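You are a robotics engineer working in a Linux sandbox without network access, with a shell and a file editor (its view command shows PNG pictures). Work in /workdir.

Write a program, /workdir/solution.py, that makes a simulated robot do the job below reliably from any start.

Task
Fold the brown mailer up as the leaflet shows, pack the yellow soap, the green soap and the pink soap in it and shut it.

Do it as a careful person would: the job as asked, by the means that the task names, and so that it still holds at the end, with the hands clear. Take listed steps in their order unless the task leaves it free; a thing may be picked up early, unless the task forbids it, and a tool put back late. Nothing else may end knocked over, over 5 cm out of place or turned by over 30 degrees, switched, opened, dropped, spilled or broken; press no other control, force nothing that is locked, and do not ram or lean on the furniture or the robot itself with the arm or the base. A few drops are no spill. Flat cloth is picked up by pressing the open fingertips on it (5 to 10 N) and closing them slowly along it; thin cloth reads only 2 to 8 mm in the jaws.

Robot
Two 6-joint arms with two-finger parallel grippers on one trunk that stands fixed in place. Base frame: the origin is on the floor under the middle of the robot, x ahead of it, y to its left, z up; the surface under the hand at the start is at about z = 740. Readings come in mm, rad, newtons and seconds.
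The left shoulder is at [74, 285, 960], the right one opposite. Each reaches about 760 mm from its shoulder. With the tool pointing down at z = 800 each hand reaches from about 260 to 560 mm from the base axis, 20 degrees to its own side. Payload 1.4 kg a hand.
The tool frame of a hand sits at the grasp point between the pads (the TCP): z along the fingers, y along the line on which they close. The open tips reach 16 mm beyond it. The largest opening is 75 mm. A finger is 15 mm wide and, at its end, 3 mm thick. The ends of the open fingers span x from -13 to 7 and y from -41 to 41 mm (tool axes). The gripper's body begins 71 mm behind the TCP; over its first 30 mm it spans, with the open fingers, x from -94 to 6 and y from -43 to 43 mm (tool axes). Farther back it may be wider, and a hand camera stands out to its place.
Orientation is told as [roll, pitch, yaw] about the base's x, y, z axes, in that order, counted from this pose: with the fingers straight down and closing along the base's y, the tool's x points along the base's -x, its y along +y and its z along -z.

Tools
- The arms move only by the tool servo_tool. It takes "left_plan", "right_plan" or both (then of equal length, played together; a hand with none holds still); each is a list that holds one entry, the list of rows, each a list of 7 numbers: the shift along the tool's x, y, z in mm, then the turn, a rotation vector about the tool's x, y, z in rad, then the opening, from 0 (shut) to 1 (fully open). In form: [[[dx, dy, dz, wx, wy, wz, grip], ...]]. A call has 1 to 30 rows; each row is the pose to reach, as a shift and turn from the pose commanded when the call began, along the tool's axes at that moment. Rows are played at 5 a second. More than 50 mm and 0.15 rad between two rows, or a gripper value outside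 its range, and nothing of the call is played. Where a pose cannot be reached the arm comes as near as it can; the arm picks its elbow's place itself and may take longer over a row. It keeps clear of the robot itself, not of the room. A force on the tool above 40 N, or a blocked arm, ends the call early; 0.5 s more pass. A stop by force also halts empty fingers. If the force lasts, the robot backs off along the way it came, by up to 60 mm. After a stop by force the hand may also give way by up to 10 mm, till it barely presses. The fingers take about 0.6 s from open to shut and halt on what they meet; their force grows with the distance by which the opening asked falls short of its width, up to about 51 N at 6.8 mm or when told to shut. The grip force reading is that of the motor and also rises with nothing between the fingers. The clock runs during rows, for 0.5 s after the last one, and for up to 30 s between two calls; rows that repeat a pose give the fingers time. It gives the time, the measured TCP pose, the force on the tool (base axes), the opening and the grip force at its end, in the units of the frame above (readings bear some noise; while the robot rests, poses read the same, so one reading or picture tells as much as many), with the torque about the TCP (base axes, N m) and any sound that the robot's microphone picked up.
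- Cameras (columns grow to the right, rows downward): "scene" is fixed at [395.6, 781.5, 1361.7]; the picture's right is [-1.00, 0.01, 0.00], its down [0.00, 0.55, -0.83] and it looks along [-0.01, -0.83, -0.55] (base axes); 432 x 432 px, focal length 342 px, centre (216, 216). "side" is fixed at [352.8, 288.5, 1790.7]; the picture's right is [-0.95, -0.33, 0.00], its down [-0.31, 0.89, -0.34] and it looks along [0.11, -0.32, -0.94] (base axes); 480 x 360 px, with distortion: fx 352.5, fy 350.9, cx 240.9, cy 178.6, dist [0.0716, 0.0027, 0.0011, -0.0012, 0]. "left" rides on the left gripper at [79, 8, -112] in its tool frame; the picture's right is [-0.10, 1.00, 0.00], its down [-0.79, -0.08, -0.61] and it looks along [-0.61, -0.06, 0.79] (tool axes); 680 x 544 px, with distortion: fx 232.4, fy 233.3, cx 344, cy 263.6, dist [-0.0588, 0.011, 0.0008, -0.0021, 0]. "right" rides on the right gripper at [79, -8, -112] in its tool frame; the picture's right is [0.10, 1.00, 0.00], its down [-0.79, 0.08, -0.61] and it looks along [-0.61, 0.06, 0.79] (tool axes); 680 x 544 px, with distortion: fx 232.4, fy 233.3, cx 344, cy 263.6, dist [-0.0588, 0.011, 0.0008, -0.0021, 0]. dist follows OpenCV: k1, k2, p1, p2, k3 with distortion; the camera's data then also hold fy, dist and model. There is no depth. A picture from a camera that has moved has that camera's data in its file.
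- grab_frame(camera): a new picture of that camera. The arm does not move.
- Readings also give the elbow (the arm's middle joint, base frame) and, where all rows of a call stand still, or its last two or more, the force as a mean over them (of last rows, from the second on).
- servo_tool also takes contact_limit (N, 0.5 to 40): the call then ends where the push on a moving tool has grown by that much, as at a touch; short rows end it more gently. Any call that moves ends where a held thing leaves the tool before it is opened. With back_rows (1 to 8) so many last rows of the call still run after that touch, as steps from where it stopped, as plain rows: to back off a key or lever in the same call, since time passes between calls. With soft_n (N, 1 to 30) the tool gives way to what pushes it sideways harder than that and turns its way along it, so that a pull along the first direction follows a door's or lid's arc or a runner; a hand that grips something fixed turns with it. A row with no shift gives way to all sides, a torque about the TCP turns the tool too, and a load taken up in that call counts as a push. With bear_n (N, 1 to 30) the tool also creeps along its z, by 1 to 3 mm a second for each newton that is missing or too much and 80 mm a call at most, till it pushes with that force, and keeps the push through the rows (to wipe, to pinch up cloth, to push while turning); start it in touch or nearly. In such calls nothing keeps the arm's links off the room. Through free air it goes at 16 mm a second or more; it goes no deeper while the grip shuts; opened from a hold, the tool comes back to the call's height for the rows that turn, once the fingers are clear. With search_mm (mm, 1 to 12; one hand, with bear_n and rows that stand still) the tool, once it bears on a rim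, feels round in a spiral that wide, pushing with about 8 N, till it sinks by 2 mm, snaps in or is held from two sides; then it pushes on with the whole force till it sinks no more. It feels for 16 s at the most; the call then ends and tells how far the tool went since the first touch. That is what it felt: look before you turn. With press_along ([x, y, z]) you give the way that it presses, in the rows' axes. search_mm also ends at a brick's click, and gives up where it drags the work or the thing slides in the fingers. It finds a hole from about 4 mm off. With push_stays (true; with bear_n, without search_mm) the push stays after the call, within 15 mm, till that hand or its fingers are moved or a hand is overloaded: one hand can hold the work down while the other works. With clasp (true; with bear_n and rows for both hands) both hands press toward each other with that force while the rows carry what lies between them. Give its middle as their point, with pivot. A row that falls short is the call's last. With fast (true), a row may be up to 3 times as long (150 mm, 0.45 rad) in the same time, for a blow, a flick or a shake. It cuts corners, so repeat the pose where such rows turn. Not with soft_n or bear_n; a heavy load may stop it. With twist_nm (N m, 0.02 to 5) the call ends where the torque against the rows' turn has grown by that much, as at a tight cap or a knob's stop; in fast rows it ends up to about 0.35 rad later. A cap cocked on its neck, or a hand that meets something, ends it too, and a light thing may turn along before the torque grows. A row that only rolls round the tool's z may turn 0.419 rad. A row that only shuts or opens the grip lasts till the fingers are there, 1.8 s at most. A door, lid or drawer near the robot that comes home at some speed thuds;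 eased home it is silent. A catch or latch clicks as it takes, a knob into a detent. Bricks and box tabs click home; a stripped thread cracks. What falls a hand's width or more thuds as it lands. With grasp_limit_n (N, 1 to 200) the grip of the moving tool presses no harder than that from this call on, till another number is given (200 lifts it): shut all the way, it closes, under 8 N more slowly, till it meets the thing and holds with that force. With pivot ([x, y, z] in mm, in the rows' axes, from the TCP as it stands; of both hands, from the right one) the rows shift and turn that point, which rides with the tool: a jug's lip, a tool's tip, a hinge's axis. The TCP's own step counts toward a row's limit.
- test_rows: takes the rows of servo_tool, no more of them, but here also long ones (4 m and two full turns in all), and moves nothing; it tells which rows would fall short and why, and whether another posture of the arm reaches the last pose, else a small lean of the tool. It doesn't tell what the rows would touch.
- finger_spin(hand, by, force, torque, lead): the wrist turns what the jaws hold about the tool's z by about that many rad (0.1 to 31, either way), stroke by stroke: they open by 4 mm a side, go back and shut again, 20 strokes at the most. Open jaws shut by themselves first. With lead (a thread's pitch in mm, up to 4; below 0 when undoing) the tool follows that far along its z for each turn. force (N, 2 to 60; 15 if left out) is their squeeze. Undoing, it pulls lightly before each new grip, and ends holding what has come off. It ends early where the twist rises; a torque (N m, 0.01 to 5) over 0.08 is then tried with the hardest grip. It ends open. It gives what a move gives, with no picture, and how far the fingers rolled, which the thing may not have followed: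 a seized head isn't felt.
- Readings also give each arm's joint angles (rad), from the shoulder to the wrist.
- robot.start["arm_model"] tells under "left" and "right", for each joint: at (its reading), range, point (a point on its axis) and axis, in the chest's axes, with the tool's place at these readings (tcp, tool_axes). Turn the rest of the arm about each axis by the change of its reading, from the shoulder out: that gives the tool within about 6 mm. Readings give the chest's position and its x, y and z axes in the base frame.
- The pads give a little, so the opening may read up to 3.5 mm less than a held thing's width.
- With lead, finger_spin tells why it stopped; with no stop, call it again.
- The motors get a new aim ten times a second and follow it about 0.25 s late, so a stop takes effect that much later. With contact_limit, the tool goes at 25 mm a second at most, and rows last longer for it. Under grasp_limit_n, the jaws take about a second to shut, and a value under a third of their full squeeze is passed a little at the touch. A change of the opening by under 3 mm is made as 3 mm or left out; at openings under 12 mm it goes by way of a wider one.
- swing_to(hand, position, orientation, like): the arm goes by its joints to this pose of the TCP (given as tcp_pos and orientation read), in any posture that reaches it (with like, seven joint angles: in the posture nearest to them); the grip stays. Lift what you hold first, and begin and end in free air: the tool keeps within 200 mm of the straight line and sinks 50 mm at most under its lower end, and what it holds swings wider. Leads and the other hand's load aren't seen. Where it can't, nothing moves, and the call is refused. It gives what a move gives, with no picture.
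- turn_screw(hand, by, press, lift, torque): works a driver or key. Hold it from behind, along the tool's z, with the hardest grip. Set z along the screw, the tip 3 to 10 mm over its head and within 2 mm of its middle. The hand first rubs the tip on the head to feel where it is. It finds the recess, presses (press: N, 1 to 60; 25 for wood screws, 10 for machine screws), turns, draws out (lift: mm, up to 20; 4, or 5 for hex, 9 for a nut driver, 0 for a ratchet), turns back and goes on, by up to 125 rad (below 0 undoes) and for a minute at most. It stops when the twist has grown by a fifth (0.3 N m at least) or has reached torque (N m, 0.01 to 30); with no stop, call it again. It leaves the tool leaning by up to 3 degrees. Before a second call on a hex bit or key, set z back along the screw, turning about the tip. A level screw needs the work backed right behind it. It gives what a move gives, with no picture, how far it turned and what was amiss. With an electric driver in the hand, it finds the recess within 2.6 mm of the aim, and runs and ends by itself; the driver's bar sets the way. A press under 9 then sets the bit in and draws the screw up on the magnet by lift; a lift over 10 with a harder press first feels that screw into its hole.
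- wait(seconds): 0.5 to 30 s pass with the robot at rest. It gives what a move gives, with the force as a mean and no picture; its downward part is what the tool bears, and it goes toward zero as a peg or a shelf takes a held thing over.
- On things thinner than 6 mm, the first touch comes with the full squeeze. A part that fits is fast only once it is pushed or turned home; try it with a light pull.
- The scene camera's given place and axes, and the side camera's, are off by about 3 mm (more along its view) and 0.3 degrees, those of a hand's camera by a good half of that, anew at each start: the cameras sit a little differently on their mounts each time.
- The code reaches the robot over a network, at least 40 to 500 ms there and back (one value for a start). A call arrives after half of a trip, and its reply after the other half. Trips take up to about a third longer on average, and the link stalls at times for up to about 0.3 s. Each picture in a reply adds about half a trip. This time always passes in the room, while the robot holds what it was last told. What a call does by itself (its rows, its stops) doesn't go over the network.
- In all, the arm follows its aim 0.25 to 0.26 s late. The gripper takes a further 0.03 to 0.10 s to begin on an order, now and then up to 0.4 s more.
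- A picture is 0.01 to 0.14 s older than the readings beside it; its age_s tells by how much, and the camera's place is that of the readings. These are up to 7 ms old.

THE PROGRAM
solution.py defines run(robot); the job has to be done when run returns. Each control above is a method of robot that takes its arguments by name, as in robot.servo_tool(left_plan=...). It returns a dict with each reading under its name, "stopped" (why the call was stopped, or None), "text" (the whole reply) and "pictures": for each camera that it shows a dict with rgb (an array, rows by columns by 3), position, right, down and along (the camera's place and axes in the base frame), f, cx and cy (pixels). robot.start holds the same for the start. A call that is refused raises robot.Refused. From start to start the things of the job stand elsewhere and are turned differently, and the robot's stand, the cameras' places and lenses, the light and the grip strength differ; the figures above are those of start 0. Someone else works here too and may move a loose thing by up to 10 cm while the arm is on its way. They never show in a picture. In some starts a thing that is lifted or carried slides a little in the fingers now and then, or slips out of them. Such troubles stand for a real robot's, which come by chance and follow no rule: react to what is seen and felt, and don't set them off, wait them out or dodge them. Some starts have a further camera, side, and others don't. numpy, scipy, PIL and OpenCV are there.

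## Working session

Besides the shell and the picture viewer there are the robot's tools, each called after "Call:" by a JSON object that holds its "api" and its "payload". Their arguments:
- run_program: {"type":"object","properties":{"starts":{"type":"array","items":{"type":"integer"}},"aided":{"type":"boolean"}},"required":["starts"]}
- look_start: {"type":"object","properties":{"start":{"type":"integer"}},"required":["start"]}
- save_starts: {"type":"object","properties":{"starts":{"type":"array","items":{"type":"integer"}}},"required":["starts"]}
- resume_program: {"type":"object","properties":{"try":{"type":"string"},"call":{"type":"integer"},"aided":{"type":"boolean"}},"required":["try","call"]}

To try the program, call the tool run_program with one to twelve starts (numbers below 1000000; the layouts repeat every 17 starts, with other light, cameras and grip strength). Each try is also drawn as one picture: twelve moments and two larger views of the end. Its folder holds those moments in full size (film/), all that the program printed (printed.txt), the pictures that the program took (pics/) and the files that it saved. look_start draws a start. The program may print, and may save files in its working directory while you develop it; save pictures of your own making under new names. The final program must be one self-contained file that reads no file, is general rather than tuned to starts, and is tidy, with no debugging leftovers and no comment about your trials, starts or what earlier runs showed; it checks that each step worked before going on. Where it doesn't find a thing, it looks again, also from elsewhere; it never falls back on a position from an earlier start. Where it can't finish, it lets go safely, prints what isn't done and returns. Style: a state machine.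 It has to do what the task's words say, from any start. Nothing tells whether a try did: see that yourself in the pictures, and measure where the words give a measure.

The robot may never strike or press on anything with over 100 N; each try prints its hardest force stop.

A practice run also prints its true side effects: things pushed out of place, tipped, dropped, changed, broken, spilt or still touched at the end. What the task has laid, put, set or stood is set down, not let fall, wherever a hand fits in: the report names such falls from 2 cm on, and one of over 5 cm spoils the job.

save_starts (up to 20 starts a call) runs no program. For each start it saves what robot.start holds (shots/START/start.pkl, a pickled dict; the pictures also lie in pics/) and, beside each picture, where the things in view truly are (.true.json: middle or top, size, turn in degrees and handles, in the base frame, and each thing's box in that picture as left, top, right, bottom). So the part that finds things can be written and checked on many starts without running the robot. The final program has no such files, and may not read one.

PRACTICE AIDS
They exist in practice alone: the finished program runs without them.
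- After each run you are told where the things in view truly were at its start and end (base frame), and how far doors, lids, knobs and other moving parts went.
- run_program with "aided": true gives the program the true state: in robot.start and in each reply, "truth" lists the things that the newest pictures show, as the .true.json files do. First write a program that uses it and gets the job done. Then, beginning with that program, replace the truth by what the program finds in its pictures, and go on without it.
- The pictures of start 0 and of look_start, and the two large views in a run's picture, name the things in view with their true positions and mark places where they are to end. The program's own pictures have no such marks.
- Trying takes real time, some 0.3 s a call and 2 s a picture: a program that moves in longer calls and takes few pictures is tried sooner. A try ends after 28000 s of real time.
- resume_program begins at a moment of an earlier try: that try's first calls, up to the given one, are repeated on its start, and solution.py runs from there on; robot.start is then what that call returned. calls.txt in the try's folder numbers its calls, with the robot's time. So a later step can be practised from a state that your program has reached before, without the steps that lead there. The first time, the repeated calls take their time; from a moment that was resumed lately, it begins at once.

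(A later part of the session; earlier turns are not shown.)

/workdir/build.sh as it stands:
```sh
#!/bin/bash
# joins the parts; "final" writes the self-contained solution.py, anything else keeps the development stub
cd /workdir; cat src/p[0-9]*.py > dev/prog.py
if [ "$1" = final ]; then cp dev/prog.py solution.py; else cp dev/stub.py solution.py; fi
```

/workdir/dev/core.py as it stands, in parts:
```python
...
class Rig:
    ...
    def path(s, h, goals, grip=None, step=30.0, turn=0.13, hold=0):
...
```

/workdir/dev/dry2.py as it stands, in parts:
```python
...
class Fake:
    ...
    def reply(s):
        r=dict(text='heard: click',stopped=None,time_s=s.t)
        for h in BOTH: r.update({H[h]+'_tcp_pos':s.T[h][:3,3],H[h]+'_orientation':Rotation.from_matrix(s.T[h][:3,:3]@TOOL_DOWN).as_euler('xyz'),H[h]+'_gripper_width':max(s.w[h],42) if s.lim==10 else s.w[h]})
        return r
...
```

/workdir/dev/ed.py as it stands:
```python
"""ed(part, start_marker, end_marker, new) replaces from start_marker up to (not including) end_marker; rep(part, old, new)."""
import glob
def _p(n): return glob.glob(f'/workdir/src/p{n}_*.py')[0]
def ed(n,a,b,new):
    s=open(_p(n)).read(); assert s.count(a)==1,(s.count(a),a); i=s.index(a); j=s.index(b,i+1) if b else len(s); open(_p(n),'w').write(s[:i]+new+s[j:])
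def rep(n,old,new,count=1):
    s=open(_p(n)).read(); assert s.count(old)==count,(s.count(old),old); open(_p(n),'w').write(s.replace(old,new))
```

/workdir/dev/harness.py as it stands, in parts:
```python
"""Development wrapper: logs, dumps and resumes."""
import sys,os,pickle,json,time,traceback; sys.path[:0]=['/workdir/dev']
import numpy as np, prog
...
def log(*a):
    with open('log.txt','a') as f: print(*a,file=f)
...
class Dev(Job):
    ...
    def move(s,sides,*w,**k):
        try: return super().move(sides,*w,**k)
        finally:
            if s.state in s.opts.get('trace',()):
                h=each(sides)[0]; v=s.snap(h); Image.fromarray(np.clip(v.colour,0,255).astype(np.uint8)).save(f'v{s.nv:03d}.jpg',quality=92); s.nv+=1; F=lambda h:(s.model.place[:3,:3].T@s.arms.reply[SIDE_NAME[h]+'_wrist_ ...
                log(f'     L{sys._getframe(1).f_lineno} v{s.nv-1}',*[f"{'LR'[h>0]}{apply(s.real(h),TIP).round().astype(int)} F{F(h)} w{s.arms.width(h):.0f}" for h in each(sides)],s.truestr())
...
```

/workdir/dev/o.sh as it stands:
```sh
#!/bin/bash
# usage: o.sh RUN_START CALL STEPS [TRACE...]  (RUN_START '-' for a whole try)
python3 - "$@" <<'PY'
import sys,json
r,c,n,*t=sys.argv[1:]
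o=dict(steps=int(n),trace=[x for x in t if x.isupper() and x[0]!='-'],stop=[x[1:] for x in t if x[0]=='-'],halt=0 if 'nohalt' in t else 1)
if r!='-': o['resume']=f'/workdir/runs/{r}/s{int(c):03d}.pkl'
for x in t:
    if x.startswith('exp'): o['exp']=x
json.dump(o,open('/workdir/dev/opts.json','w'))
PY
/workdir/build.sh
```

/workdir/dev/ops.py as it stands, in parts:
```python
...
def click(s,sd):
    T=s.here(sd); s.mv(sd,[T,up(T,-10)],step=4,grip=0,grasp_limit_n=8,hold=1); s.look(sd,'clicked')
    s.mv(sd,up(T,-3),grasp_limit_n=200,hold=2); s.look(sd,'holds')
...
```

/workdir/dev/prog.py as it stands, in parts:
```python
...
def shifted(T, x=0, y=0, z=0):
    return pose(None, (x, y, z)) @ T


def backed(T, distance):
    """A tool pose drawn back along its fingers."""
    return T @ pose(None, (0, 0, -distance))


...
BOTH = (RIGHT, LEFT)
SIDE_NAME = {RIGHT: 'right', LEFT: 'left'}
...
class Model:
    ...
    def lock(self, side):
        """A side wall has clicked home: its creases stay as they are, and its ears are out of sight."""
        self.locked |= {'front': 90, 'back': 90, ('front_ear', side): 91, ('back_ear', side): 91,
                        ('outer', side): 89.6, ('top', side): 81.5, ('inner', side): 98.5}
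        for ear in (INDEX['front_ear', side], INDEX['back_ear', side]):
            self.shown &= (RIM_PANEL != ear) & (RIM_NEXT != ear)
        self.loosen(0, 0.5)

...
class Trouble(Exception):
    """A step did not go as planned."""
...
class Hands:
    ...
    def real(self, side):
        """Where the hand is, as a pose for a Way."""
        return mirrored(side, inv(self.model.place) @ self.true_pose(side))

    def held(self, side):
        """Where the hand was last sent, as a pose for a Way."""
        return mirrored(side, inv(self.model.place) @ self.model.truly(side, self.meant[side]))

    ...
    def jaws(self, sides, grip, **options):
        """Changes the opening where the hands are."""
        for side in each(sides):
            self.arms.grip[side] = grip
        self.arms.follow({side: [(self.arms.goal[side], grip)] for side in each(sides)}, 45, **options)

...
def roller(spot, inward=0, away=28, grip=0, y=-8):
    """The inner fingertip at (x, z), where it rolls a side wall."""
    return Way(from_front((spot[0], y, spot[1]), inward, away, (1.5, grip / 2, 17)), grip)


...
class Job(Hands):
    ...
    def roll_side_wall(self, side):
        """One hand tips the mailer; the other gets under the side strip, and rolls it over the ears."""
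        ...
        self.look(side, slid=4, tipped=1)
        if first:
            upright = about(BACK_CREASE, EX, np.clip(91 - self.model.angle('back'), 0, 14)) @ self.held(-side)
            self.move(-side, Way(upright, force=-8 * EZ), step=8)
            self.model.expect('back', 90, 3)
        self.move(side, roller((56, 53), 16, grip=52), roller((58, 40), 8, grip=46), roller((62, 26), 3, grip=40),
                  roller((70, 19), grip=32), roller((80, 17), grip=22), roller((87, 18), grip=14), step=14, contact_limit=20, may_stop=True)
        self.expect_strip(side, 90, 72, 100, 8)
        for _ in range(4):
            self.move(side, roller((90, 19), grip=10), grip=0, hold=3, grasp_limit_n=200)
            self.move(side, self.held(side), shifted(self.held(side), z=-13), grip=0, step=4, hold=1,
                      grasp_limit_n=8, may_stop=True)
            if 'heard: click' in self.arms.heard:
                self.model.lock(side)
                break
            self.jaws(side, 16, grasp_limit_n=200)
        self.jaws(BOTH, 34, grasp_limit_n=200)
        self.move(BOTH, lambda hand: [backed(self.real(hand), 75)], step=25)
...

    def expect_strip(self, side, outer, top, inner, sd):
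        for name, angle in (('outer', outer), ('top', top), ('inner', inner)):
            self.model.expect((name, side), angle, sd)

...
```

Call:
{"api": "run_program", "payload": {"starts": [1,2,4,5,6,8], "aided": true}}

```text
start 1: the program ran to its end; ended at 818 s after 432 calls; force stops 0; side effects: none; picture: runs/107_start1/film.png
truly, at the start (base frame, mm): brown mailer middle [419.0, 148.0, 741.0], turned -117.0 degrees; yellow soap middle [396.0, 376.0, 748.0], turned -61.0 degrees; brown mailer inside top [422.0, 146.0, 743.0], turned -117.0 degrees; green soap middle [367.0, -260.0, 748.0], turned -99.0 degrees; pink soap middle [479.0, -274.0, 748.0], turned -76.0 degrees; brown mailer front wall middle [345.0, 185.0, 741.0], turned to 0.0 degrees (shut 90.0, open 0.0); brown mailer left front ear middle [398.0, 289.0, 741.0], turned to -0.0 degrees (shut 90.0, open 0.0); brown mailer right inner wall middle [330.0, -30.0, 741.0], turned to -0.0 degrees (shut 90.0, open 0.0); brown mailer right front ear middle [293.0, 79.0, 741.0], turned to -0.0 degrees (shut 90.0, open 0.0); brown mailer right wall top middle [345.0, 0.0, 741.0], turned to -0.0 degrees (shut 90.0, open 0.0); brown mailer left outer wall middle [477.0, 264.0, 741.0], turned to -0.0 degrees (shut 90.0, open 0.0); brown mailer right outer wall middle [361.0, 31.0, 741.0], turned to -0.0 degrees (shut 90.0, open 0.0); brown mailer left wall top middle [492.0, 295.0, 741.0], turned to -0.0 degrees (shut 90.0, open 0.0); brown mailer back wall middle [493.0, 110.0, 741.0], turned to -0.0 degrees (shut 90.0, open 0.0); brown mailer left inner wall middle [508.0, 325.0, 741.0], turned to -0.0 degrees (shut 90.0, open 0.0); brown mailer left back ear middle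 [544.0, 216.0, 741.0], turned to 0.0 degrees (shut 90.0, open 0.0)
truly, at the end (base frame, mm): brown mailer middle [398.0, 13.0, 741.0], turned -86.0 degrees; yellow soap middle [412.0, 70.0, 751.0], turned -86.0 degrees; brown mailer inside top [402.0, 14.0, 743.0], turned -86.0 degrees; green soap middle [419.0, -43.0, 751.0], turned -86.0 degrees; brown mailer left wall top middle [392.0, 108.0, 805.0], turned to 80.7 degrees (shut 90.0, open 0.0); brown mailer right wall top middle [404.0, -82.0, 805.0], turned to 81.2 degrees (shut 90.0, open 0.0); brown mailer left outer wall middle [392.0, 112.0, 773.0], turned to 89.6 degrees (shut 90.0, open 0.0); brown mailer left lid wing middle [394.0, 101.0, 779.0], turned to 89.1 degrees (shut 90.0, open 0.0); brown mailer left inner wall middle [392.0, 105.0, 775.0], turned to 98.6 degrees (shut 90.0, open 0.0); brown mailer right lid wing middle [405.0, -74.0, 779.0], turned to 89.1 degrees (shut 90.0, open 0.0); brown mailer right outer wall middle [404.0, -85.0, 773.0], turned to 89.6 degrees (shut 90.0, open 0.0); brown mailer right inner wall middle [404.0, -78.0, 775.0], turned to 98.0 degrees (shut 90.0, open 0.0); brown mailer lid middle [398.0, 13.0, 802.0], turned to 91.5 degrees (shut 90.0, open 0.0); brown mailer front wall middle [346.0, 10.0, 773.0], turned to 89.2 degrees (shut 90.0, open 0.0); brown mailer tuck flap middle [349.0, 10.0, 772.0], turned to 88.1 degrees (shut 90.0, open 0.0); brown mailer back wall middle [449.0, 17.0, 773.0], turned to 91.2 degrees (shut 90.0, open 0.0)
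truly, parts that move: brown mailer front wall turns from 90 (shut) to 0 (open) degrees: 0 at the start, 0 to 148.5 on the way, 89.2 at the end; brown mailer left front ear turns from 90 (shut) to 0 (open) degrees: -0 at the start, -33.8 to 156.9 on the way, 89.5 at the end; brown mailer right inner wall turns from 90 (shut) to 0 (open) degrees: -0 at the start, -0 to 101.6 on the way, 98 at the end; brown mailer right front ear turns from 90 (shut) to 0 (open) degrees: -0 at the start, -33.8 to 156.2 on the way, 89.5 at the end; brown mailer right wall top turns from 90 (shut) to 0 (open) degrees: -0 at the start, -0.1 to 82.2 on the way, 81.2 at the end; brown mailer left outer wall turns from 90 (shut) to 0 (open) degrees: -0 at the start, -0 to 90.4 on the way, 89.6 at the end; brown mailer right outer wall turns from 90 (shut) to 0 (open) degrees: -0 at the start, -0 to 90.5 on the way, 89.6 at the end; brown mailer left wall top turns from 90 (shut) to 0 (open) degrees: -0 at the start, -0 to 82.5 on the way, 80.7 at the end
The mailer is folded, packed and shut.

start 2: the program ran to its end; ended at 371 s after 228 calls; force stops 0; side effects: none; picture: runs/107_start2/film.png
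truly, at the start (base frame, mm): brown mailer middle [351.0, 33.0, 741.0], turned -31.0 degrees; yellow soap middle [360.0, 331.0, 748.0], turned -57.0 degrees; brown mailer inside top [353.0, 37.0, 743.0], turned -31.0 degrees; green soap middle [288.0, -320.0, 748.0], turned -102.0 degrees; pink soap middle [408.0, -302.0, 748.0], turned -82.0 degrees; brown mailer back wall middle [394.0, 105.0, 741.0], turned to -0.0 degrees (shut 90.0, open 0.0); brown mailer right front ear middle [411.0, -97.0, 741.0], turned to -0.0 degrees (shut 90.0, open 0.0); brown mailer left outer wall middle [240.0, 100.0, 741.0], turned to -0.0 degrees (shut 90.0, open 0.0); brown mailer left back ear middle [292.0, 163.0, 741.0], turned to 0.0 degrees (shut 90.0, open 0.0); brown mailer front wall middle [309.0, -38.0, 741.0], turned to 0.0 degrees (shut 90.0, open 0.0); brown mailer left wall top middle [210.0, 117.0, 741.0], turned to -0.0 degrees (shut 90.0, open 0.0); brown mailer left front ear middle [209.0, 23.0, 741.0], turned to -0.0 degrees (shut 90.0, open 0.0); brown mailer lid middle [435.0, 175.0, 741.0], turned to -0.0 degrees (shut 90.0, open 0.0); brown mailer left lid wing middle [341.0, 231.0, 741.0], turned to 0.0 degrees (shut 90.0, open 0.0); brown mailer left inner wall middle [180.0, 135.0, 741.0], turned to -0.0 degrees (shut 90.0, open 0.0); brown mailer right back ear middle [494.0, 43.0, 741.0], turned to 0.0 degrees (shut 90.0, open 0.0)
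truly, at the end (base frame, mm): brown mailer middle [405.0, 17.0, 741.0], turned -92.0 degrees; yellow soap middle [360.0, 331.0, 748.0], turned -57.0 degrees; brown mailer inside top [409.0, 16.0, 743.0], turned -92.0 degrees; green soap middle [288.0, -320.0, 748.0], turned -102.0 degrees; pink soap middle [408.0, -302.0, 748.0], turned -82.0 degrees; brown mailer left wall top middle [409.0, 112.0, 805.0], turned to 77.1 degrees (shut 90.0, open 0.0); brown mailer left front ear middle [379.0, 113.0, 772.0], turned to 89.5 degrees (shut 90.0, open 0.0); brown mailer right wall top middle [401.0, -79.0, 805.0], turned to 85.2 degrees (shut 90.0, open 0.0); brown mailer left inner wall middle [408.0, 108.0, 775.0], turned to 102.1 degrees (shut 90.0, open 0.0); brown mailer left outer wall middle [409.0, 115.0, 773.0], turned to 89.7 degrees (shut 90.0, open 0.0); brown mailer right front ear middle [371.0, -77.0, 772.0], turned to 89.4 degrees (shut 90.0, open 0.0); brown mailer right inner wall middle [401.0, -75.0, 774.0], turned to 94.1 degrees (shut 90.0, open 0.0); brown mailer right outer wall middle [401.0, -82.0, 773.0], turned to 89.6 degrees (shut 90.0, open 0.0); brown mailer left back ear middle [438.0, 110.0, 772.0], turned to 89.5 degrees (shut 90.0, open 0.0); brown mailer left lid wing middle [462.0, 124.0, 854.0], turned to 0.0 degrees (shut 90.0, open 0.0); brown mailer right lid wing middle [454.0, -96.0, 854.0], turned to -0.5 degrees (shut 90.0, open 0.0)
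truly, parts that move: brown mailer back wall turns from 90 (shut) to 0 (open) degrees: -0 at the start, -0 to 92.8 on the way, 90.1 at the end; brown mailer right front ear turns from 90 (shut) to 0 (open) degrees: -0 at the start, -27.9 to 153.4 on the way, 89.4 at the end; brown mailer left outer wall turns from 90 (shut) to 0 (open) degrees: -0 at the start, -0 to 90.4 on the way, 89.7 at the end; brown mailer left back ear turns from 90 (shut) to 0 (open) degrees: 0 at the start, 0 to 157 on the way, 89.5 at the end; brown mailer front wall turns from 90 (shut) to 0 (open) degrees: 0 at the start, 0 to 146.6 on the way, 88.4 at the end; brown mailer left wall top turns from 90 (shut) to 0 (open) degrees: -0 at the start, -0 to 81.2 on the way, 77.1 at the end; brown mailer left front ear turns from 90 (shut) to 0 (open) degrees: -0 at the start, -27.9 to 157.3 on the way, 89.5 at the end; brown mailer lid turns from 90 (shut) to 0 (open) degrees: -0 at the start, -2.2 to -0 on the way, -1 at the end

start 4: the program ran to its end; ended at 374 s after 201 calls; force stops 0; side effects: none; picture: runs/107_start4/film.png
truly, at the start (base frame, mm): brown mailer middle [277.0, -58.0, 741.0], turned -83.0 degrees; yellow soap middle [287.0, 269.0, 748.0], turned -57.0 degrees; brown mailer inside top [281.0, -58.0, 743.0], turned -83.0 degrees; green soap middle [298.0, -376.0, 748.0], turned -102.0 degrees; pink soap middle [384.0, -331.0, 748.0], turned -85.0 degrees; brown mailer left outer wall middle [262.0, 71.0, 741.0], turned to -0.0 degrees (shut 90.0, open 0.0); brown mailer left back ear middle [344.0, 68.0, 741.0], turned to 0.0 degrees (shut 90.0, open 0.0); brown mailer left wall top middle [258.0, 105.0, 741.0], turned to -0.0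 degrees (shut 90.0, open 0.0); brown mailer left front ear middle [182.0, 49.0, 741.0], turned to -0.0 degrees (shut 90.0, open 0.0); brown mailer back wall middle [360.0, -48.0, 741.0], turned to -0.0 degrees (shut 90.0, open 0.0); brown mailer front wall middle [195.0, -68.0, 741.0], turned to 0.0 degrees (shut 90.0, open 0.0); brown mailer left inner wall middle [253.0, 139.0, 741.0], turned to -0.0 degrees (shut 90.0, open 0.0); brown mailer left lid wing middle [427.0, 71.0, 741.0], turned to 0.0 degrees (shut 90.0, open 0.0); brown mailer lid middle [440.0, -39.0, 741.0], turned to -0.0 degrees (shut 90.0, open 0.0); brown mailer right inner wall middle [301.0, -256.0, 741.0], turned to -0.0 degrees (shut 90.0, open 0.0); brown mailer right outer wall middle [293.0, -187.0, 741.0], turned to -0.0 degrees (shut 90.0, open 0.0)
truly, at the end (base frame, mm): brown mailer middle [414.0, -29.0, 741.0], turned -92.0 degrees; yellow soap middle [287.0, 269.0, 748.0], turned -57.0 degrees; brown mailer inside top [418.0, -29.0, 743.0], turned -92.0 degrees; pink soap middle [384.0, -331.0, 748.0], turned -85.0 degrees; brown mailer right wall top middle [412.0, -124.0, 805.0], turned to 76.7 degrees (shut 90.0, open 0.0); brown mailer right front ear middle [382.0, -123.0, 772.0], turned to 89.4 degrees (shut 90.0, open 0.0); brown mailer left front ear middle [387.0, 66.0, 772.0], turned to 93.7 degrees (shut 90.0, open 0.0); brown mailer right inner wall middle [412.0, -120.0, 775.0], turned to 102.5 degrees (shut 90.0, open 0.0); brown mailer right outer wall middle [412.0, -127.0, 773.0], turned to 89.7 degrees (shut 90.0, open 0.0); brown mailer right back ear middle [446.0, -125.0, 775.0], turned to 89.9 degrees (shut 90.0, open 0.0); brown mailer left back ear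 middle [451.0, 65.0, 775.0], turned to 91.0 degrees (shut 90.0, open 0.0); brown mailer left outer wall middle [418.0, 101.0, 742.0], turned to 0.2 degrees (shut 90.0, open 0.0); brown mailer front wall middle [362.0, -27.0, 773.0], turned to 87.6 degrees (shut 90.0, open 0.0); brown mailer left wall top middle [419.0, 136.0, 742.0], turned to 0.2 degrees (shut 90.0, open 0.0); brown mailer left lid wing middle [487.0, 79.0, 853.0], turned to 0.0 degrees (shut 90.0, open 0.0); brown mailer right lid wing middle [481.0, -141.0, 853.0], turned to 0.0 degrees (shut 90.0, open 0.0)
truly, parts that move: brown mailer left outer wall turns from 90 (shut) to 0 (open) degrees: -0 at the start, -0 to 13.6 on the way, 0.2 at the end; brown mailer left back ear turns from 90 (shut) to 0 (open) degrees: 0 at the start, 0 to 158 on the way, 91 at the end; brown mailer left wall top turns from 90 (shut) to 0 (open) degrees: -0 at the start, -0 to 0.2 on the way, 0.2 at the end; brown mailer left front ear turns from 90 (shut) to 0 (open) degrees: -0 at the start, -41.9 to 160.4 on the way, 93.7 at the end; brown mailer back wall turns from 90 (shut) to 0 (open) degrees: -0 at the start, -0 to 92.8 on the way, 90.3 at the end; brown mailer front wall turns from 90 (shut) to 0 (open) degrees: 0 at the start, 0 to 150.4 on the way, 87.6 at the end; brown mailer left inner wall turns from 90 (shut) to 0 (open) degrees: -0 at the start, -0 to -0 on the way, 0 at the end; brown mailer left lid wing turns from 90 (shut) to 0 (open) degrees: 0 at the start, 0 to 0 on the way, 0 at the end

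start 5: the program ran to its end; ended at 33 s after 24 calls; force stops 0; side effects: order box lid is still touched; order box left inner is still touched; picture: runs/107_start5/film.png
truly, at the start (base frame, mm): brown mailer middle [263.0, -22.0, 741.0], turned -121.0 degrees; yellow soap middle [278.0, 307.0, 748.0], turned -88.0 degrees; brown mailer inside top [267.0, -24.0, 743.0], turned -121.0 degrees; green soap middle [280.0, -385.0, 748.0], turned -86.0 degrees; pink soap middle [427.0, -366.0, 748.0], turned -97.0 degrees; brown mailer right lid wing middle [348.0, -200.0, 741.0], turned to 0.0 degrees (shut 90.0, open 0.0); brown mailer front wall middle [192.0, 21.0, 741.0], turned to 0.0 degrees (shut 90.0, open 0.0); brown mailer left outer wall middle [330.0, 90.0, 741.0], turned to -0.0 degrees (shut 90.0, open 0.0); brown mailer left front ear middle [254.0, 121.0, 741.0], turned to -0.0 degrees (shut 90.0, open 0.0); brown mailer back wall middle [335.0, -64.0, 741.0], turned to -0.0 degrees (shut 90.0, open 0.0); brown mailer right back ear middle [273.0, -164.0, 741.0], turned to 0.0 degrees (shut 90.0, open 0.0); brown mailer left back ear middle [394.0, 38.0, 741.0], turned to 0.0 degrees (shut 90.0, open 0.0); brown mailer left wall top middle [348.0, 120.0, 741.0], turned to -0.0 degrees (shut 90.0, open 0.0); brown mailer tuck flap middle [471.0, -146.0, 741.0], turned to -0.0 degrees (shut 90.0, open 0.0); brown mailer lid middle [405.0, -106.0, 741.0], turned to -0.0 degrees (shut 90.0, open 0.0); brown mailer left inner wall middle [365.0, 149.0, 741.0], turned to -0.0 degrees (shut 90.0, open 0.0)
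truly, at the end (base frame, mm): brown mailer middle [300.0, -23.0, 742.0], turned -106.0 degrees; yellow soap middle [278.0, 307.0, 748.0], turned -88.0 degrees; brown mailer inside top [304.0, -24.0, 743.0], turned -106.0 degrees; green soap middle [280.0, -385.0, 748.0], turned -86.0 degrees; pink soap middle [427.0, -366.0, 748.0], turned -97.0 degrees; brown mailer left inner wall middle [355.0, 168.0, 741.0], turned to 0.1 degrees (shut 90.0, open 0.0); brown mailer left wall top middle [346.0, 135.0, 741.0], turned to -0.1 degrees (shut 90.0, open 0.0); brown mailer lid middle [458.0, -69.0, 741.0], turned to 0.0 degrees (shut 90.0, open 0.0); brown mailer left outer wall middle [336.0, 101.0, 742.0], turned to -0.0 degrees (shut 90.0, open 0.0); brown mailer right lid wing middle [427.0, -175.0, 742.0], turned to 0.0 degrees (shut 90.0, open 0.0); brown mailer back wall middle [380.0, -47.0, 742.0], turned to -0.0 degrees (shut 90.0, open 0.0); brown mailer tuck flap middle [532.0, -91.0, 742.0], turned to 0.0 degrees (shut 90.0, open 0.0); brown mailer left back ear middle [411.0, 67.0, 742.0], turned to 0.0 degrees (shut 90.0, open 0.0); brown mailer right back ear middle [345.0, -159.0, 742.0], turned to 0.0 degrees (shut 90.0, open 0.0); brown mailer left front ear middle [254.0, 112.0, 742.0], turned to 0.0 degrees (shut 90.0, open 0.0); brown mailer left lid wing middle [488.0, 36.0, 742.0], turned to 0.0 degrees (shut 90.0, open 0.0)
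truly, parts that move: brown mailer right lid wing turns from 90 (shut) to 0 (open) degrees: 0 at the start, 0 to 0 on the way, 0 at the end; brown mailer front wall turns from 90 (shut) to 0 (open) degrees: 0 at the start, 0 to 0 on the way, 0 at the end; brown mailer left outer wall turns from 90 (shut) to 0 (open) degrees: -0 at the start, -0 to -0 on the way, -0 at the end; brown mailer left front ear turns from 90 (shut) to 0 (open) degrees: -0 at the start, -0 to -0 on the way, 0 at the end; brown mailer back wall turns from 90 (shut) to 0 (open) degrees: -0 at the start, -0 to -0 on the way, -0 at the end; brown mailer right back ear turns from 90 (shut) to 0 (open) degrees: 0 at the start, 0 to 0 on the way, 0 at the end; brown mailer left back ear turns from 90 (shut) to 0 (open) degrees: 0 at the start, 0 to 0 on the way, 0 at the end; brown mailer left wall top turns from 90 (shut) to 0 (open) degrees: -0 at the start, -0.1 to -0 on the way, -0.1 at the end

start 6: the program ran to its end; ended at 515 s after 308 calls; force stops 0; side effects: none; picture: runs/107_start6/film.png
truly, at the start (base frame, mm): brown mailer middle [323.0, 9.0, 741.0], turned -113.0 degrees; yellow soap middle [280.0, 376.0, 748.0], turned -111.0 degrees; brown mailer inside top [326.0, 8.0, 743.0], turned -113.0 degrees; green soap middle [330.0, -333.0, 748.0], turned -97.0 degrees; pink soap middle [418.0, -302.0, 748.0], turned -96.0 degrees; brown mailer right back ear middle [353.0, -131.0, 741.0], turned to 0.0 degrees (shut 90.0, open 0.0); brown mailer right lid wing middle [432.0, -155.0, 741.0], turned to 0.0 degrees (shut 90.0, open 0.0); brown mailer right wall top middle [260.0, -143.0, 741.0], turned to -0.0 degrees (shut 90.0, open 0.0); brown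 mailer right outer wall middle [273.0, -111.0, 741.0], turned to -0.0 degrees (shut 90.0, open 0.0); brown mailer right inner wall middle [247.0, -174.0, 741.0], turned to -0.0 degrees (shut 90.0, open 0.0); brown mailer left front ear middle [293.0, 149.0, 741.0], turned to -0.0 degrees (shut 90.0, open 0.0); brown mailer left outer wall middle [373.0, 129.0, 741.0], turned to -0.0 degrees (shut 90.0, open 0.0); brown mailer left wall top middle [386.0, 162.0, 741.0], turned to -0.0 degrees (shut 90.0, open 0.0); brown mailer front wall middle [246.0, 41.0, 741.0], turned to 0.0 degrees (shut 90.0, open 0.0); brown mailer back wall middle [400.0, -23.0, 741.0], turned to -0.0 degrees (shut 90.0, open 0.0); brown mailer lid middle [475.0, -54.0, 741.0], turned to -0.0 degrees (shut 90.0, open 0.0)
truly, at the end (base frame, mm): brown mailer middle [405.0, 15.0, 741.0], turned -92.0 degrees; yellow soap middle [418.0, 70.0, 751.0], turned -92.0 degrees; brown mailer inside top [409.0, 15.0, 743.0], turned -92.0 degrees; green soap middle [330.0, -333.0, 748.0], turned -97.0 degrees; pink soap middle [418.0, -302.0, 748.0], turned -96.0 degrees; brown mailer left lid wing middle [462.0, 124.0, 854.0], turned to 0.0 degrees (shut 90.0, open 0.0); brown mailer left wall top middle [408.0, 110.0, 805.0], turned to 81.3 degrees (shut 90.0, open 0.0); brown mailer left outer wall middle [408.0, 114.0, 773.0], turned to 89.6 degrees (shut 90.0, open 0.0); brown mailer left inner wall middle [408.0, 107.0, 775.0], turned to 97.9 degrees (shut 90.0, open 0.0); brown mailer tuck flap middle [460.0, 14.0, 932.0], turned to 0.0 degrees (shut 90.0, open 0.0); brown mailer lid middle [458.0, 14.0, 854.0], turned to -0.0 degrees (shut 90.0, open 0.0); brown mailer front wall middle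 [353.0, 17.0, 773.0], turned to 89.2 degrees (shut 90.0, open 0.0); brown mailer back wall middle [457.0, 14.0, 773.0], turned to 89.1 degrees (shut 90.0, open 0.0); brown mailer right outer wall middle [402.0, -83.0, 773.0], turned to 89.6 degrees (shut 90.0, open 0.0); brown mailer right wall top middle [402.0, -80.0, 805.0], turned to 79.9 degrees (shut 90.0, open 0.0); brown mailer right inner wall middle [403.0, -76.0, 775.0], turned to 99.4 degrees (shut 90.0, open 0.0)
truly, parts that move: brown mailer right back ear turns from 90 (shut) to 0 (open) degrees: 0 at the start, 0 to 156.2 on the way, 89.5 at the end; brown mailer right lid wing turns from 90 (shut) to 0 (open) degrees: 0 at the start, 0 to 0 on the way, 0 at the end; brown mailer right wall top turns from 90 (shut) to 0 (open) degrees: -0 at the start, -0 to 80.6 on the way, 79.9 at the end; brown mailer right outer wall turns from 90 (shut) to 0 (open) degrees: -0 at the start, -0 to 90.5 on the way, 89.6 at the end; brown mailer right inner wall turns from 90 (shut) to 0 (open) degrees: -0 at the start, -0 to 110.2 on the way, 99.4 at the end; brown mailer left front ear turns from 90 (shut) to 0 (open) degrees: -0 at the start, -45.5 to 161.9 on the way, 89.5 at the end; brown mailer left outer wall turns from 90 (shut) to 0 (open) degrees: -0 at the start, -0 to 90.4 on the way, 89.6 at the end; brown mailer left wall top turns from 90 (shut) to 0 (open) degrees: -0 at the start, -0 to 81.4 on the way, 81.3 at the end

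start 8: the program ran to its end; ended at 402 s after 230 calls; force stops 0; side effects: none; picture: runs/107_start8/film.png
truly, at the start (base frame, mm): brown mailer middle [333.0, 6.0, 741.0], turned -102.0 degrees; yellow soap middle [281.0, 279.0, 748.0], turned -118.0 degrees; brown mailer inside top [337.0, 5.0, 743.0], turned -102.0 degrees; green soap middle [352.0, -381.0, 748.0], turned -89.0 degrees; pink soap middle [444.0, -380.0, 748.0], turned -90.0 degrees; brown mailer front wall middle [253.0, 23.0, 741.0], turned to 0.0 degrees (shut 90.0, open 0.0); brown mailer left front ear middle [278.0, 138.0, 741.0], turned to -0.0 degrees (shut 90.0, open 0.0); brown mailer left outer wall middle [361.0, 133.0, 741.0], turned to -0.0 degrees (shut 90.0, open 0.0); brown mailer left wall top middle [368.0, 167.0, 741.0], turned to -0.0 degrees (shut 90.0, open 0.0); brown mailer right inner wall middle [292.0, -189.0, 741.0], turned to -0.0 degrees (shut 90.0, open 0.0); brown mailer right wall top middle [299.0, -155.0, 741.0], turned to -0.0 degrees (shut 90.0, open 0.0); brown mailer right front ear middle [229.0, -92.0, 741.0], turned to -0.0 degrees (shut 90.0, open 0.0); brown mailer back wall middle [415.0, -12.0, 741.0], turned to -0.0 degrees (shut 90.0, open 0.0); brown mailer left inner wall middle [375.0, 200.0, 741.0], turned to -0.0 degrees (shut 90.0, open 0.0); brown mailer right outer wall middle [306.0, -121.0, 741.0], turned to -0.0 degrees (shut 90.0, open 0.0); brown mailer left back ear middle [438.0, 103.0, 741.0], turned to 0.0 degrees (shut 90.0, open 0.0)
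truly, at the end (base frame, mm): brown mailer middle [408.0, -18.0, 741.0], turned -91.0 degrees; yellow soap middle [281.0, 279.0, 748.0], turned -118.0 degrees; brown mailer inside top [412.0, -19.0, 743.0], turned -91.0 degrees; green soap middle [352.0, -381.0, 748.0], turned -89.0 degrees; pink soap middle [444.0, -380.0, 748.0], turned -90.0 degrees; brown mailer left wall top middle [409.0, 77.0, 805.0], turned to 78.4 degrees (shut 90.0, open 0.0); brown mailer left front ear middle [380.0, 77.0, 772.0], turned to 89.5 degrees (shut 90.0, open 0.0); brown mailer right wall top middle [406.0, -114.0, 805.0], turned to 79.9 degrees (shut 90.0, open 0.0); brown mailer left inner wall middle [409.0, 73.0, 775.0], turned to 100.9 degrees (shut 90.0, open 0.0); brown mailer left outer wall middle [410.0, 80.0, 773.0], turned to 89.7 degrees (shut 90.0, open 0.0); brown mailer right front ear middle [376.0, -113.0, 772.0], turned to 89.4 degrees (shut 90.0, open 0.0); brown mailer right inner wall middle [406.0, -110.0, 775.0], turned to 99.3 degrees (shut 90.0, open 0.0); brown mailer right outer wall middle [405.0, -117.0, 773.0], turned to 89.6 degrees (shut 90.0, open 0.0); brown mailer left back ear middle [439.0, 76.0, 772.0], turned to 89.5 degrees (shut 90.0, open 0.0); brown mailer right lid wing middle [458.0, -130.0, 854.0], turned to -0.3 degrees (shut 90.0, open 0.0); brown mailer left lid wing middle [463.0, 90.0, 854.0], turned to 0.0 degrees (shut 90.0, open 0.0)
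truly, parts that move: brown mailer front wall turns from 90 (shut) to 0 (open) degrees: 0 at the start, 0 to 149.2 on the way, 88.5 at the end; brown mailer left front ear turns from 90 (shut) to 0 (open) degrees: -0 at the start, -36.7 to 158.8 on the way, 89.5 at the end; brown mailer left outer wall turns from 90 (shut) to 0 (open) degrees: -0 at the start, -0 to 90.4 on the way, 89.7 at the end; brown mailer left wall top turns from 90 (shut) to 0 (open) degrees: -0 at the start, -0 to 81.4 on the way, 78.4 at the end; brown mailer right inner wall turns from 90 (shut) to 0 (open) degrees: -0 at the start, -0 to 110.5 on the way, 99.3 at the end; brown mailer right wall top turns from 90 (shut) to 0 (open) degrees: -0 at the start, -0 to 81.3 on the way, 79.9 at the end; brown mailer right front ear turns from 90 (shut) to 0 (open) degrees: -0 at the start, -36.7 to 159.6 on the way, 89.4 at the end; brown mailer back wall turns from 90 (shut) to 0 (open) degrees: -0 at the start, -0 to 92.8 on the way, 89.8 at the end
```

```bash
cd /workdir; dev/sum.sh 107
```

```text
--- 107_start1
Fi@0 CeTr@14 CeTr@36 BaEaR@54 BaEaL@74 BaWa@94 FrWa@120 FrEaR@141 FrEaL@160 SiWaR@180 SiWaL@212 MoSogr@243 Paye@268 Pagr@291 Papi@314 CrWi@337 CrTu@354 WiIn@369 TuIn@391 PrHo@423 END (<State.DONE: 'done'>,)
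--- 107_start2
Fi@0 CeTr@14 BaEaR@36 BaEaL@56 [v23 ag82 beL=74~64 ] BaWa@76 FrWa@102 FrEaR@123 FrEaL@142 SiWaR@161 [v47 ag41  ] SiWaL@194 !! TROUBLE Trouble('the tabs did not click') [1621] box(405,17,-92) tL=77 feL=90 iL=102 beL=90 stopped
--- 107_start4
Fi@0 CeTr@14 BaEaR@32 BaEaL@55 [v23 ag87 beL=75~65 ] BaWa@78 FrWa@104 FrEaR@125 FrEaL@144 |158 right hand out of reach, approached as far as the arm can: row 1 (row 1: the arm can't take that po| SiWaR@164 !! TROUBLE Trouble('the tabs did not click') [1621] box(414,-29,-92) tR=77 feR=89 iR=102 stopped
--- 107_start5
Fi@0 CeTr@14 !! TROUBLE Trouble('the mailer is not as expected') [1399, 47] box(300,-23,-106) stopped
--- 107_start6
Fi@0 CeTr@14 BaEaR@36 BaEaR@55 [v23 ag84 beR=70~59 ] BaEaL@72 [v30 ag80 beL=74~59 ] BaWa@95 FrWa@121 FrEaR@142 FrEaL@161 SiWaR@181 SiWaL@220 MoSoye@249 Paye@274 Pagr@297 |304 right hand out of reach, approached as far as the arm can: row 2 (row 2: the arm would meet the rob| !! TROUBLE Trouble('the green soap is not in the fingers') [1722, 1674] box(405,15,-92) stopped
--- 107_start8
Fi@0 CeTr@14 BaEaR@32 BaEaL@55 BaWa@78 FrWa@104 FrEaR@125 FrEaL@144 SiWaR@163 [v47 ag38  ] SiWaL@196 !! TROUBLE Trouble('the tabs did not click') [1621] box(408,-18,-91) tL=78 feL=90 iL=101 stopped
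```

```bash
cd /workdir && sed -n 152,180p dev/ops.py; for s in 2 4 8; do tail -14 runs/107_start$s/log.txt | cut -c1-130; done; grep -h -B6 -A3 "heard: click" runs/0[3-7]*/log.txt | cut -c1-170 | head -70
```

```text
def rod(p,t,v=28,Y=-8,w=0):
    """Tip of the inner finger at p=(X,z); tips lean inward by t and backward by v."""
    Rm=rotv(EY*rad(t))@rotv(EX*rad(v))
    return tipose([p[0],Y,p[1]],Rm@-EZ,Rm@-EY,vec(1.5,w/2,17))
def chain(h1,h2,h3,l):
    a,b,d=h1,h1+h2,h1+h2+h3
    return vec(98.3+63*c(a)+6.8*c(b)+l*c(d)+2.5*n(d),63*n(a)+6.8*n(b)+l*n(d)-2.5*c(d))
def roll(s,sd):
    k='R' if sd>0 else 'L'; s.note('roll'+k); ex=lambda *h: s.expect(**dict(zip(('outer'+k,'top'+k,'inner'+k),h)))
    if sd>0: setback(s,-sd,82)
    s.mv(sd,[rod((250,90),40,10),rod((250,45),40,10)],grip=0); s.look(sd,'beside',True,free=True)
    hold=s.here(-sd); M=s.M; s.mv(-sd,hinge((98.3,0,-1.5),EY,rad(14))@hold,turn=.08); s.pic(HAND[sd]); s.M=M
    s.mv(sd,[rod((245,22),40,10),rod((205,18),40,10)],step=20); ex(14,5,5)
    s.pic(HAND[sd]); s.M=M; s.mv(-sd,s.push(-sd,hold,vec(0,0,-8)),turn=.08); s.look(-sd,'down'); s.look(sd,'under')
    go=lambda rows,**k: s.both([rod(p,t,v,w=w) for p,t,v,w in rows],grip=[r[3] for r in rows],hands=(sd,),step=14,**k)
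    go([(chain(h,h*.2,h*.2,40),t,v,w) for h,t,v,w in ((20,40,15,0),(32,35,22,0),(45,30,28,30),(60,25,28,60))]); ex(60,10,10); s.look(sd,'60',free=True)
    go([(chain(*h,42),25,28,66) for h in ((73,14,16),(82,18,30))],contact_limit=14); ex(80,18,30); s.look(sd,'80')
    go([(chain(*h,40),t,28,w) for *h,t,w in ((88,22,45,27,64),(90,25,62,27,60))],contact_limit=14); ex(85,25,70); s.look(sd,'flat',free=True)
    if sd>0: setback(s,-sd,91)
    go([((56,53),16,28,52),((58,40),8,28,46)],contact_limit=18); ex(90,35,95); s.look(sd,'half')
    go([((62,26),3,28,40),((70,18),0,28,32)],contact_limit=18); ex(90,50,105); s.look(sd,'down')
    go([((80,14),0,28,22),((87,13),0,28,14)],contact_limit=18); ex(90,70,105); s.look(sd,'nearly')
    s.mv(sd,rod((90,15),0,w=10),grip=0,hold=3,grasp_limit_n=8); ex(90,90,90); s.look(sd,'squeezed'); click(s,sd)
def click(s,sd):
    T=s.here(sd); s.mv(sd,[T,up(T,-10)],step=4,grip=0,grasp_limit_n=8,hold=1); s.look(sd,'clicked')
    s.mv(sd,up(T,-3),grasp_limit_n=200,hold=2); s.look(sd,'holds')
def setback(s,sd,a):
    s.mv(sd,hinge((0,51.5,0),EX,rad(a)-s.ang[IDX['back']])@s.here(sd),turn=.06); s.expect(back=a); s.look(sd,'back')
def lidf(phi,back=90): return hinge((0,51.5,0),EX,rad(back-90))@pose(rotv(EX*rad(phi)),(0,51.5,63.3))
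  roll_side_wall  v49 R[166  -9  82] lag2 jump4 ag55 st4 box(405,14,-92) tilt1 oR=66 tR=6 iR=6
  roll_side_wall  v50 R[84 -6 62] lag2 jump3 ag61 st2 box(404,14,-92) feL=92~87 oR=90 tR=70 iR=11
     > 185 stopped in row 4 (right hand): the held thing left the tool; the commanded pose is now the measured one
     > 186 heard: click
  survey  v51 R[162 -19 171] lag1 jump1 v52 L[160 -30 170] lag1 jump1 ag62/59 st2 box(405,18,-92) feL=92 beL=92
== SIDE_WALL [-1] call 194 t=318
  hold_side_wall  v53 R[ 93 -26  73] lag3 jump2 ag53 st1 box(405,18,-92)
  roll_side_wall  v54 L[250  -5  43] lag2 jump2 ag51 st2 box(405,18,-92)
  roll_side_wall  v55 L[168 -16  82] lag2 jump9 ag48 st2 box(406,19,-92) tilt1 oL=65 tL=6 iL=5
  roll_side_wall  v56 L[82 -8 61] lag1 jump3 ag55 st1 box(407,18,-93) oL=90 tL=70~66 iL=11
     > 216 stopped in row 3 (left hand): the held thing left the tool; the commanded pose is now the measured one
  !! TROUBLE Trouble('the tabs did not click') [1621]
   box(405,17,-92) tL=77 feL=90 iL=102 beL=90
stopped
  fold_front_ear  v42 R[ 84 -48  78] lag2 jump4 ag62 st4 box(411,-27,-88)
  fold_front_ear  v43 L[123 -89  71] lag3 jump3 ag72 st1 box(411,-27,-88)
     > 158 right hand out of reach, approached as far as the arm can: row 1 (row 1: the arm can't take that pose from this posture
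  survey  v44 R[159 -32 170] lag1 jump4 v45 L[161 -26 169] lag2 jump4 ag67/69 st4 box(412,-28,-88) feL=94 beL=90 feR=94 beR=90
== SIDE_WALL [1] call 164 t=307
  hold_back_wall  v46 L[96 63 73] lag2 jump4 ag78 st2 box(412,-28,-88)
  hold_back_wall  v47 L[96 38 40] lag5 jump4 ag48 st2 box(412,-29,-89) back=84
  roll_side_wall  v48 R[251  -2  44] lag3 jump6 ag58 st2 box(412,-29,-89)
  roll_side_wall  v49 R[169 -13  80] lag2 jump6 ag51 st3 box(415,-30,-90) tilt1 oR=64 tR=7 iR=6
  roll_side_wall  v50 R[85 -5 62] lag2 jump3 ag63 st4 box(415,-28,-90) oR=90 tR=68 iR=11
     > 193 stopped in row 4 (right hand): the held thing left the tool; the commanded pose is now the measured one
  !! TROUBLE Trouble('the tabs did not click') [1621]
   box(414,-29,-92) tR=77 feR=89 iR=102
stopped
  roll_side_wall  v50 R[84 -6 63] lag2 jump4 ag60 st2 box(406,-23,-92) oR=90 tR=66 iR=12
     > 186 stopped in row 8 (right hand): the force on the tool changed by as much as was asked; the commanded pose now lies on th
     > 187 stopped in row 4 (right hand): the held thing left the tool; the commanded pose is now the measured one
     > 188 heard: click
  survey  v51 R[162 -24 170] lag1 jump3 v52 L[161 -30 171] lag1 jump1 ag62/56 st4 box(407,-19,-91) feL=93 beL=91
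== SIDE_WALL [-1] call 196 t=340
  hold_side_wall  v53 R[ 92 -29  76] lag4 jump4 ag57 st4 box(407,-19,-91)
  roll_side_wall  v54 L[247  -6  45] lag1 jump4 ag46 st2 box(408,-18,-91)
  roll_side_wall  v55 L[169 -14  82] lag2 jump7 ag44 st2 box(408,-16,-91) tilt1 oL=64 tL=6 iL=6
  roll_side_wall  v56 L[81 -7 60] lag1 jump2 ag56 st2 box(409,-16,-91) tilt1 oL=90 tL=72~67 iL=11
     > 218 stopped in row 3 (left hand): the held thing left the tool; the commanded pose is now the measured one
  !! TROUBLE Trouble('the tabs did not click') [1621]
   box(408,-18,-91) tL=78 feL=90 iL=101
stopped
v00 light r [97.3 -8.2 15.6] F [ 2.5 -5.   8.7] w9 hit0.65 d 0.4 box(414,0,741,-88) front=87 back=91 fearL=95 bearL=92 outerL=1 fearR=90 outerR=90 topR=70 innerR=110
   > heard: click
v01 down r [96.9 -8.  12.7] F [ 2.6 -6.9 12.3] w9 hit0.65 d 1.3 box(414,0,741,-88) front=88 back=91 fearL=95 bearL=92 outerL=1 fearR=90 outerR=90 topR=80 innerR=101
v02 down r [97.4 -7.3  9. ] F [ 1.1 -4.5 14.5] w9 hit0.57 d 0.2 box(414,0,741,-88) front=88 back=91 fearL=95 bearL=92 outerL=1 fearR=90 outerR=90 topR=80 innerR=101
v03 down r [97.5 -6.6  5.9] F [ 1.  -5.5 15.6] w9 hit0.56 d 0.1 box(414,0,741,-88) front=88 back=91 fearL=95 bearL=92 outerL=1 fearR=90 outerR=90 topR=80 innerR=101
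--
   > heard: click
v00 clicked r [97.2 -6.5  7.4] F [ 2.  -4.3 14.5] w9 hit0.57 d 0.6 box(414,0,741,-88) front=88 back=91 fearL=95 bearL=92 outerL=1 fearR=90 outerR=90 topR=81 innerR=99
v01 holds r [97.4 -6.4  7.5] F [-0.3 -2.1  1.2] w8 hit0.56 d 1.5 box(414,0,742,-88) front=88 back=91 fearL=95 bearL=92 outerL=1 fearR=90 outerR=90 topR=81 innerR=99
v02 let go l [ 86.3 -17.1  70.1] F [ 1.9  2.2 -1.6] w34 hit0.68 d 5.3 sag [-2.7  5.3  0.2] box(414,0,742,-88) front=88 back=90 fearL=95 bearL=91 outerL=1 fearR=90 outerR=
--
   > heard: click
v00 clicked l [96.8 -4.3  6.4] F [-5.9 -6.7 21.9] w9 hit0.49 d 2.6 box(410,-4,742,-87) front=88 back=88 fearL=90 bearL=90 outerL=90 topL=80 innerL=100 fearR=90 outerR=90 
v01 off l [173.5   0.7 126.5] F [-1.1 -3.5 -0.6] w26 hit0.39 d 6.0 sag [-6.9 -1.5  2.4] box(411,-4,742,-87) front=88 back=89 wingL=-1 outerL=90 topL=80 fearR=90 bearR=90 
v02 off r [156.5   0.1 146.9] F [-0.1 -4.1  0.1] w26 hit0.45 d 10.8 sag [-12.4   1.4  -5.3] box(418,-7,741,-83) bearL=90 wingL=-1 outerL=90 topL=80 innerL=99 fearR=90 bea
```

```bash
cd /workdir && cat > /tmp/e1.py <<'E'
import sys; sys.path.insert(0,'/workdir/dev')
from ed import *
ed(6,"        for _ in range(4):\n            self.move(side, roller((90, 19)","    def expect_strip(",'''        self.click_home(side)
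        self.jaws(BOTH, 34, grasp_limit_n=200)
        self.move(BOTH, lambda hand: [backed(self.real(hand), 75)], step=25)
        if ('outer', side) not in self.model.locked:
            raise Trouble('the tabs did not click')

    def click_home(self, side):
        """Pinches a rolled wall and strokes it downward, harder each time, till its tabs click."""
        for squeeze in (8, 8, 12, 16):
            self.move(side, roller((90, 19), grip=10), hold=3, grasp_limit_n=200)
            self.move(side, self.held(side), shifted(self.held(side), z=-13), grip=0, step=4, hold=1,
                      grasp_limit_n=squeeze, may_stop=True)
            if 'heard: click' in self.arms.heard:
                self.model.lock(side)
                break
            self.jaws(side, 16, grasp_limit_n=200)

''')
E
python3 /tmp/e1.py; cat > dev/exp3.py <<'E'
from harness import *
def go(s):
    self=s
    def click_home(side):
        s.opts['trace']=['X']; s.state='X'
        for squeeze in (8,14):
            log('squeeze',squeeze)
            s.move(side, roller((90, 22), grip=12), hold=1, grasp_limit_n=200)
            s.move(side, s.held(side), grip=0, hold=3, grasp_limit_n=squeeze)
            for i in range(4):
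                s.move(side, shifted(s.held(side), z=-4), step=4, may_stop=True); log('      ',{k:round(v,1) for k,v in s.robot.true.items() if k[0] in('top','inner','outer') and k[1]==side}.values(), s.arms.reply[SIDE_NAME[side]+'_grip_force'])
                if 'heard: click' in s.arms.heard: raise SystemExit
            s.jaws(side,16,grasp_limit_n=200)
        raise SystemExit
    s.click_home=click_home; s.arms.heard=''
    s.roll_side_wall(-1)
E
dev/o.sh 107_start2 194 1 exp3
```

```text
(no output)
```

Call:
{"api": "resume_program", "payload": {"try": "107_start2", "call": 194, "aided": true}}

```text
start 2: the program ran to its end; ended at 353 s after 26 calls; force stops 0; side effects: order box right side is still touched; order box right inner is still touched; order box left side is still touched; order box left inner is still touched; picture: runs/108_start2/film.png
truly, at the start (base frame, mm): brown mailer middle [351.0, 33.0, 741.0], turned -31.0 degrees; yellow soap middle [360.0, 331.0, 748.0], turned -57.0 degrees; brown mailer inside top [353.0, 37.0, 743.0], turned -31.0 degrees; green soap middle [288.0, -320.0, 748.0], turned -102.0 degrees; pink soap middle [408.0, -302.0, 748.0], turned -82.0 degrees; brown mailer back wall middle [394.0, 105.0, 741.0], turned to -0.0 degrees (shut 90.0, open 0.0); brown mailer right front ear middle [411.0, -97.0, 741.0], turned to -0.0 degrees (shut 90.0, open 0.0); brown mailer left outer wall middle [240.0, 100.0, 741.0], turned to -0.0 degrees (shut 90.0, open 0.0); brown mailer left back ear middle [292.0, 163.0, 741.0], turned to 0.0 degrees (shut 90.0, open 0.0); brown mailer front wall middle [309.0, -38.0, 741.0], turned to 0.0 degrees (shut 90.0, open 0.0); brown mailer left wall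 top middle [210.0, 117.0, 741.0], turned to -0.0 degrees (shut 90.0, open 0.0); brown mailer left front ear middle [209.0, 23.0, 741.0], turned to -0.0 degrees (shut 90.0, open 0.0); brown mailer lid middle [435.0, 175.0, 741.0], turned to -0.0 degrees (shut 90.0, open 0.0); brown mailer left lid wing middle [341.0, 231.0, 741.0], turned to 0.0 degrees (shut 90.0, open 0.0); brown mailer left inner wall middle [180.0, 135.0, 741.0], turned to -0.0 degrees (shut 90.0, open 0.0); brown mailer right back ear middle [494.0, 43.0, 741.0], turned to 0.0 degrees (shut 90.0, open 0.0)
truly, at the end (base frame, mm): brown mailer middle [406.0, 14.0, 742.0], turned -92.0 degrees; yellow soap middle [360.0, 331.0, 748.0], turned -57.0 degrees; green soap middle [288.0, -320.0, 748.0], turned -102.0 degrees; pink soap middle [408.0, -302.0, 748.0], turned -82.0 degrees; brown mailer left inner wall middle [410.0, 106.0, 775.0], turned to 97.9 degrees (shut 90.0, open 0.0); brown mailer left outer wall middle [410.0, 113.0, 773.0], turned to 90.0 degrees (shut 90.0, open 0.0); brown mailer right inner wall middle [402.0, -77.0, 774.0], turned to 94.0 degrees (shut 90.0, open 0.0); brown mailer right outer wall middle [402.0, -84.0, 773.0], turned to 90.0 degrees (shut 90.0, open 0.0); brown mailer left front ear middle [381.0, 111.0, 772.0], turned to 89.5 degrees (shut 90.0, open 0.0); brown mailer right front ear middle [373.0, -79.0, 772.0], turned to 89.5 degrees (shut 90.0, open 0.0); brown mailer right wall top middle [402.0, -80.0, 805.0], turned to 86.4 degrees (shut 90.0, open 0.0); brown mailer left wall top middle [410.0, 109.0, 805.0], turned to 82.5 degrees (shut 90.0, open 0.0); brown mailer left back ear middle [439.0, 108.0, 772.0], turned to 89.5 degrees (shut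 90.0, open 0.0); brown mailer right lid wing middle [454.0, -98.0, 854.0], turned to -0.5 degrees (shut 90.0, open 0.0); brown mailer left lid wing middle [464.0, 122.0, 854.0], turned to 0.0 degrees (shut 90.0, open 0.0); brown mailer front wall middle [354.0, 17.0, 773.0], turned to 88.7 degrees (shut 90.0, open 0.0)
truly, parts that move: brown mailer back wall turns from 90 (shut) to 0 (open) degrees: -0 at the start, -0 to 92.8 on the way, 90 at the end; brown mailer right front ear turns from 90 (shut) to 0 (open) degrees: -0 at the start, -27.9 to 153.4 on the way, 89.5 at the end; brown mailer left outer wall turns from 90 (shut) to 0 (open) degrees: -0 at the start, -0 to 90.4 on the way, 90 at the end; brown mailer left back ear turns from 90 (shut) to 0 (open) degrees: 0 at the start, 0 to 157 on the way, 89.5 at the end; brown mailer front wall turns from 90 (shut) to 0 (open) degrees: 0 at the start, 0 to 146.6 on the way, 88.7 at the end; brown mailer left wall top turns from 90 (shut) to 0 (open) degrees: -0 at the start, -0 to 82.5 on the way, 82.5 at the end; brown mailer left front ear turns from 90 (shut) to 0 (open) degrees: -0 at the start, -27.9 to 157.3 on the way, 89.5 at the end; brown mailer lid turns from 90 (shut) to 0 (open) degrees: -0 at the start, -2.2 to -0 on the way, -1 at the end
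```

```bash
cd /workdir && tail -n +5 runs/108_start2/log.txt | cut -c1-130
```

```text
squeeze 8
     > 213 stopped in row 2 (left hand): the held thing left the tool; the commanded pose is now the measured one
     L8 v4 L[94 -4 23] F[0 1 0] w11 box(406,14,-92) iL=102 feL=90 tL=77 beL=90
     L9 v5 L[94 -4 23] F[-1  1  1] w9 box(406,14,-92)
     L11 v6 L[94 -5 22] F[ 1 -2 15] w9 box(406,14,-92)
       dict_values([101.3, 89.7, 79.0]) 18.2
     > 219 heard: click
     L11 v7 L[96 -4 20] F[ 2 -9 25] w9 box(406,14,-92) iL=98 tL=82
       dict_values([98.1, 90.0, 82.3]) 18.3
stopped
```

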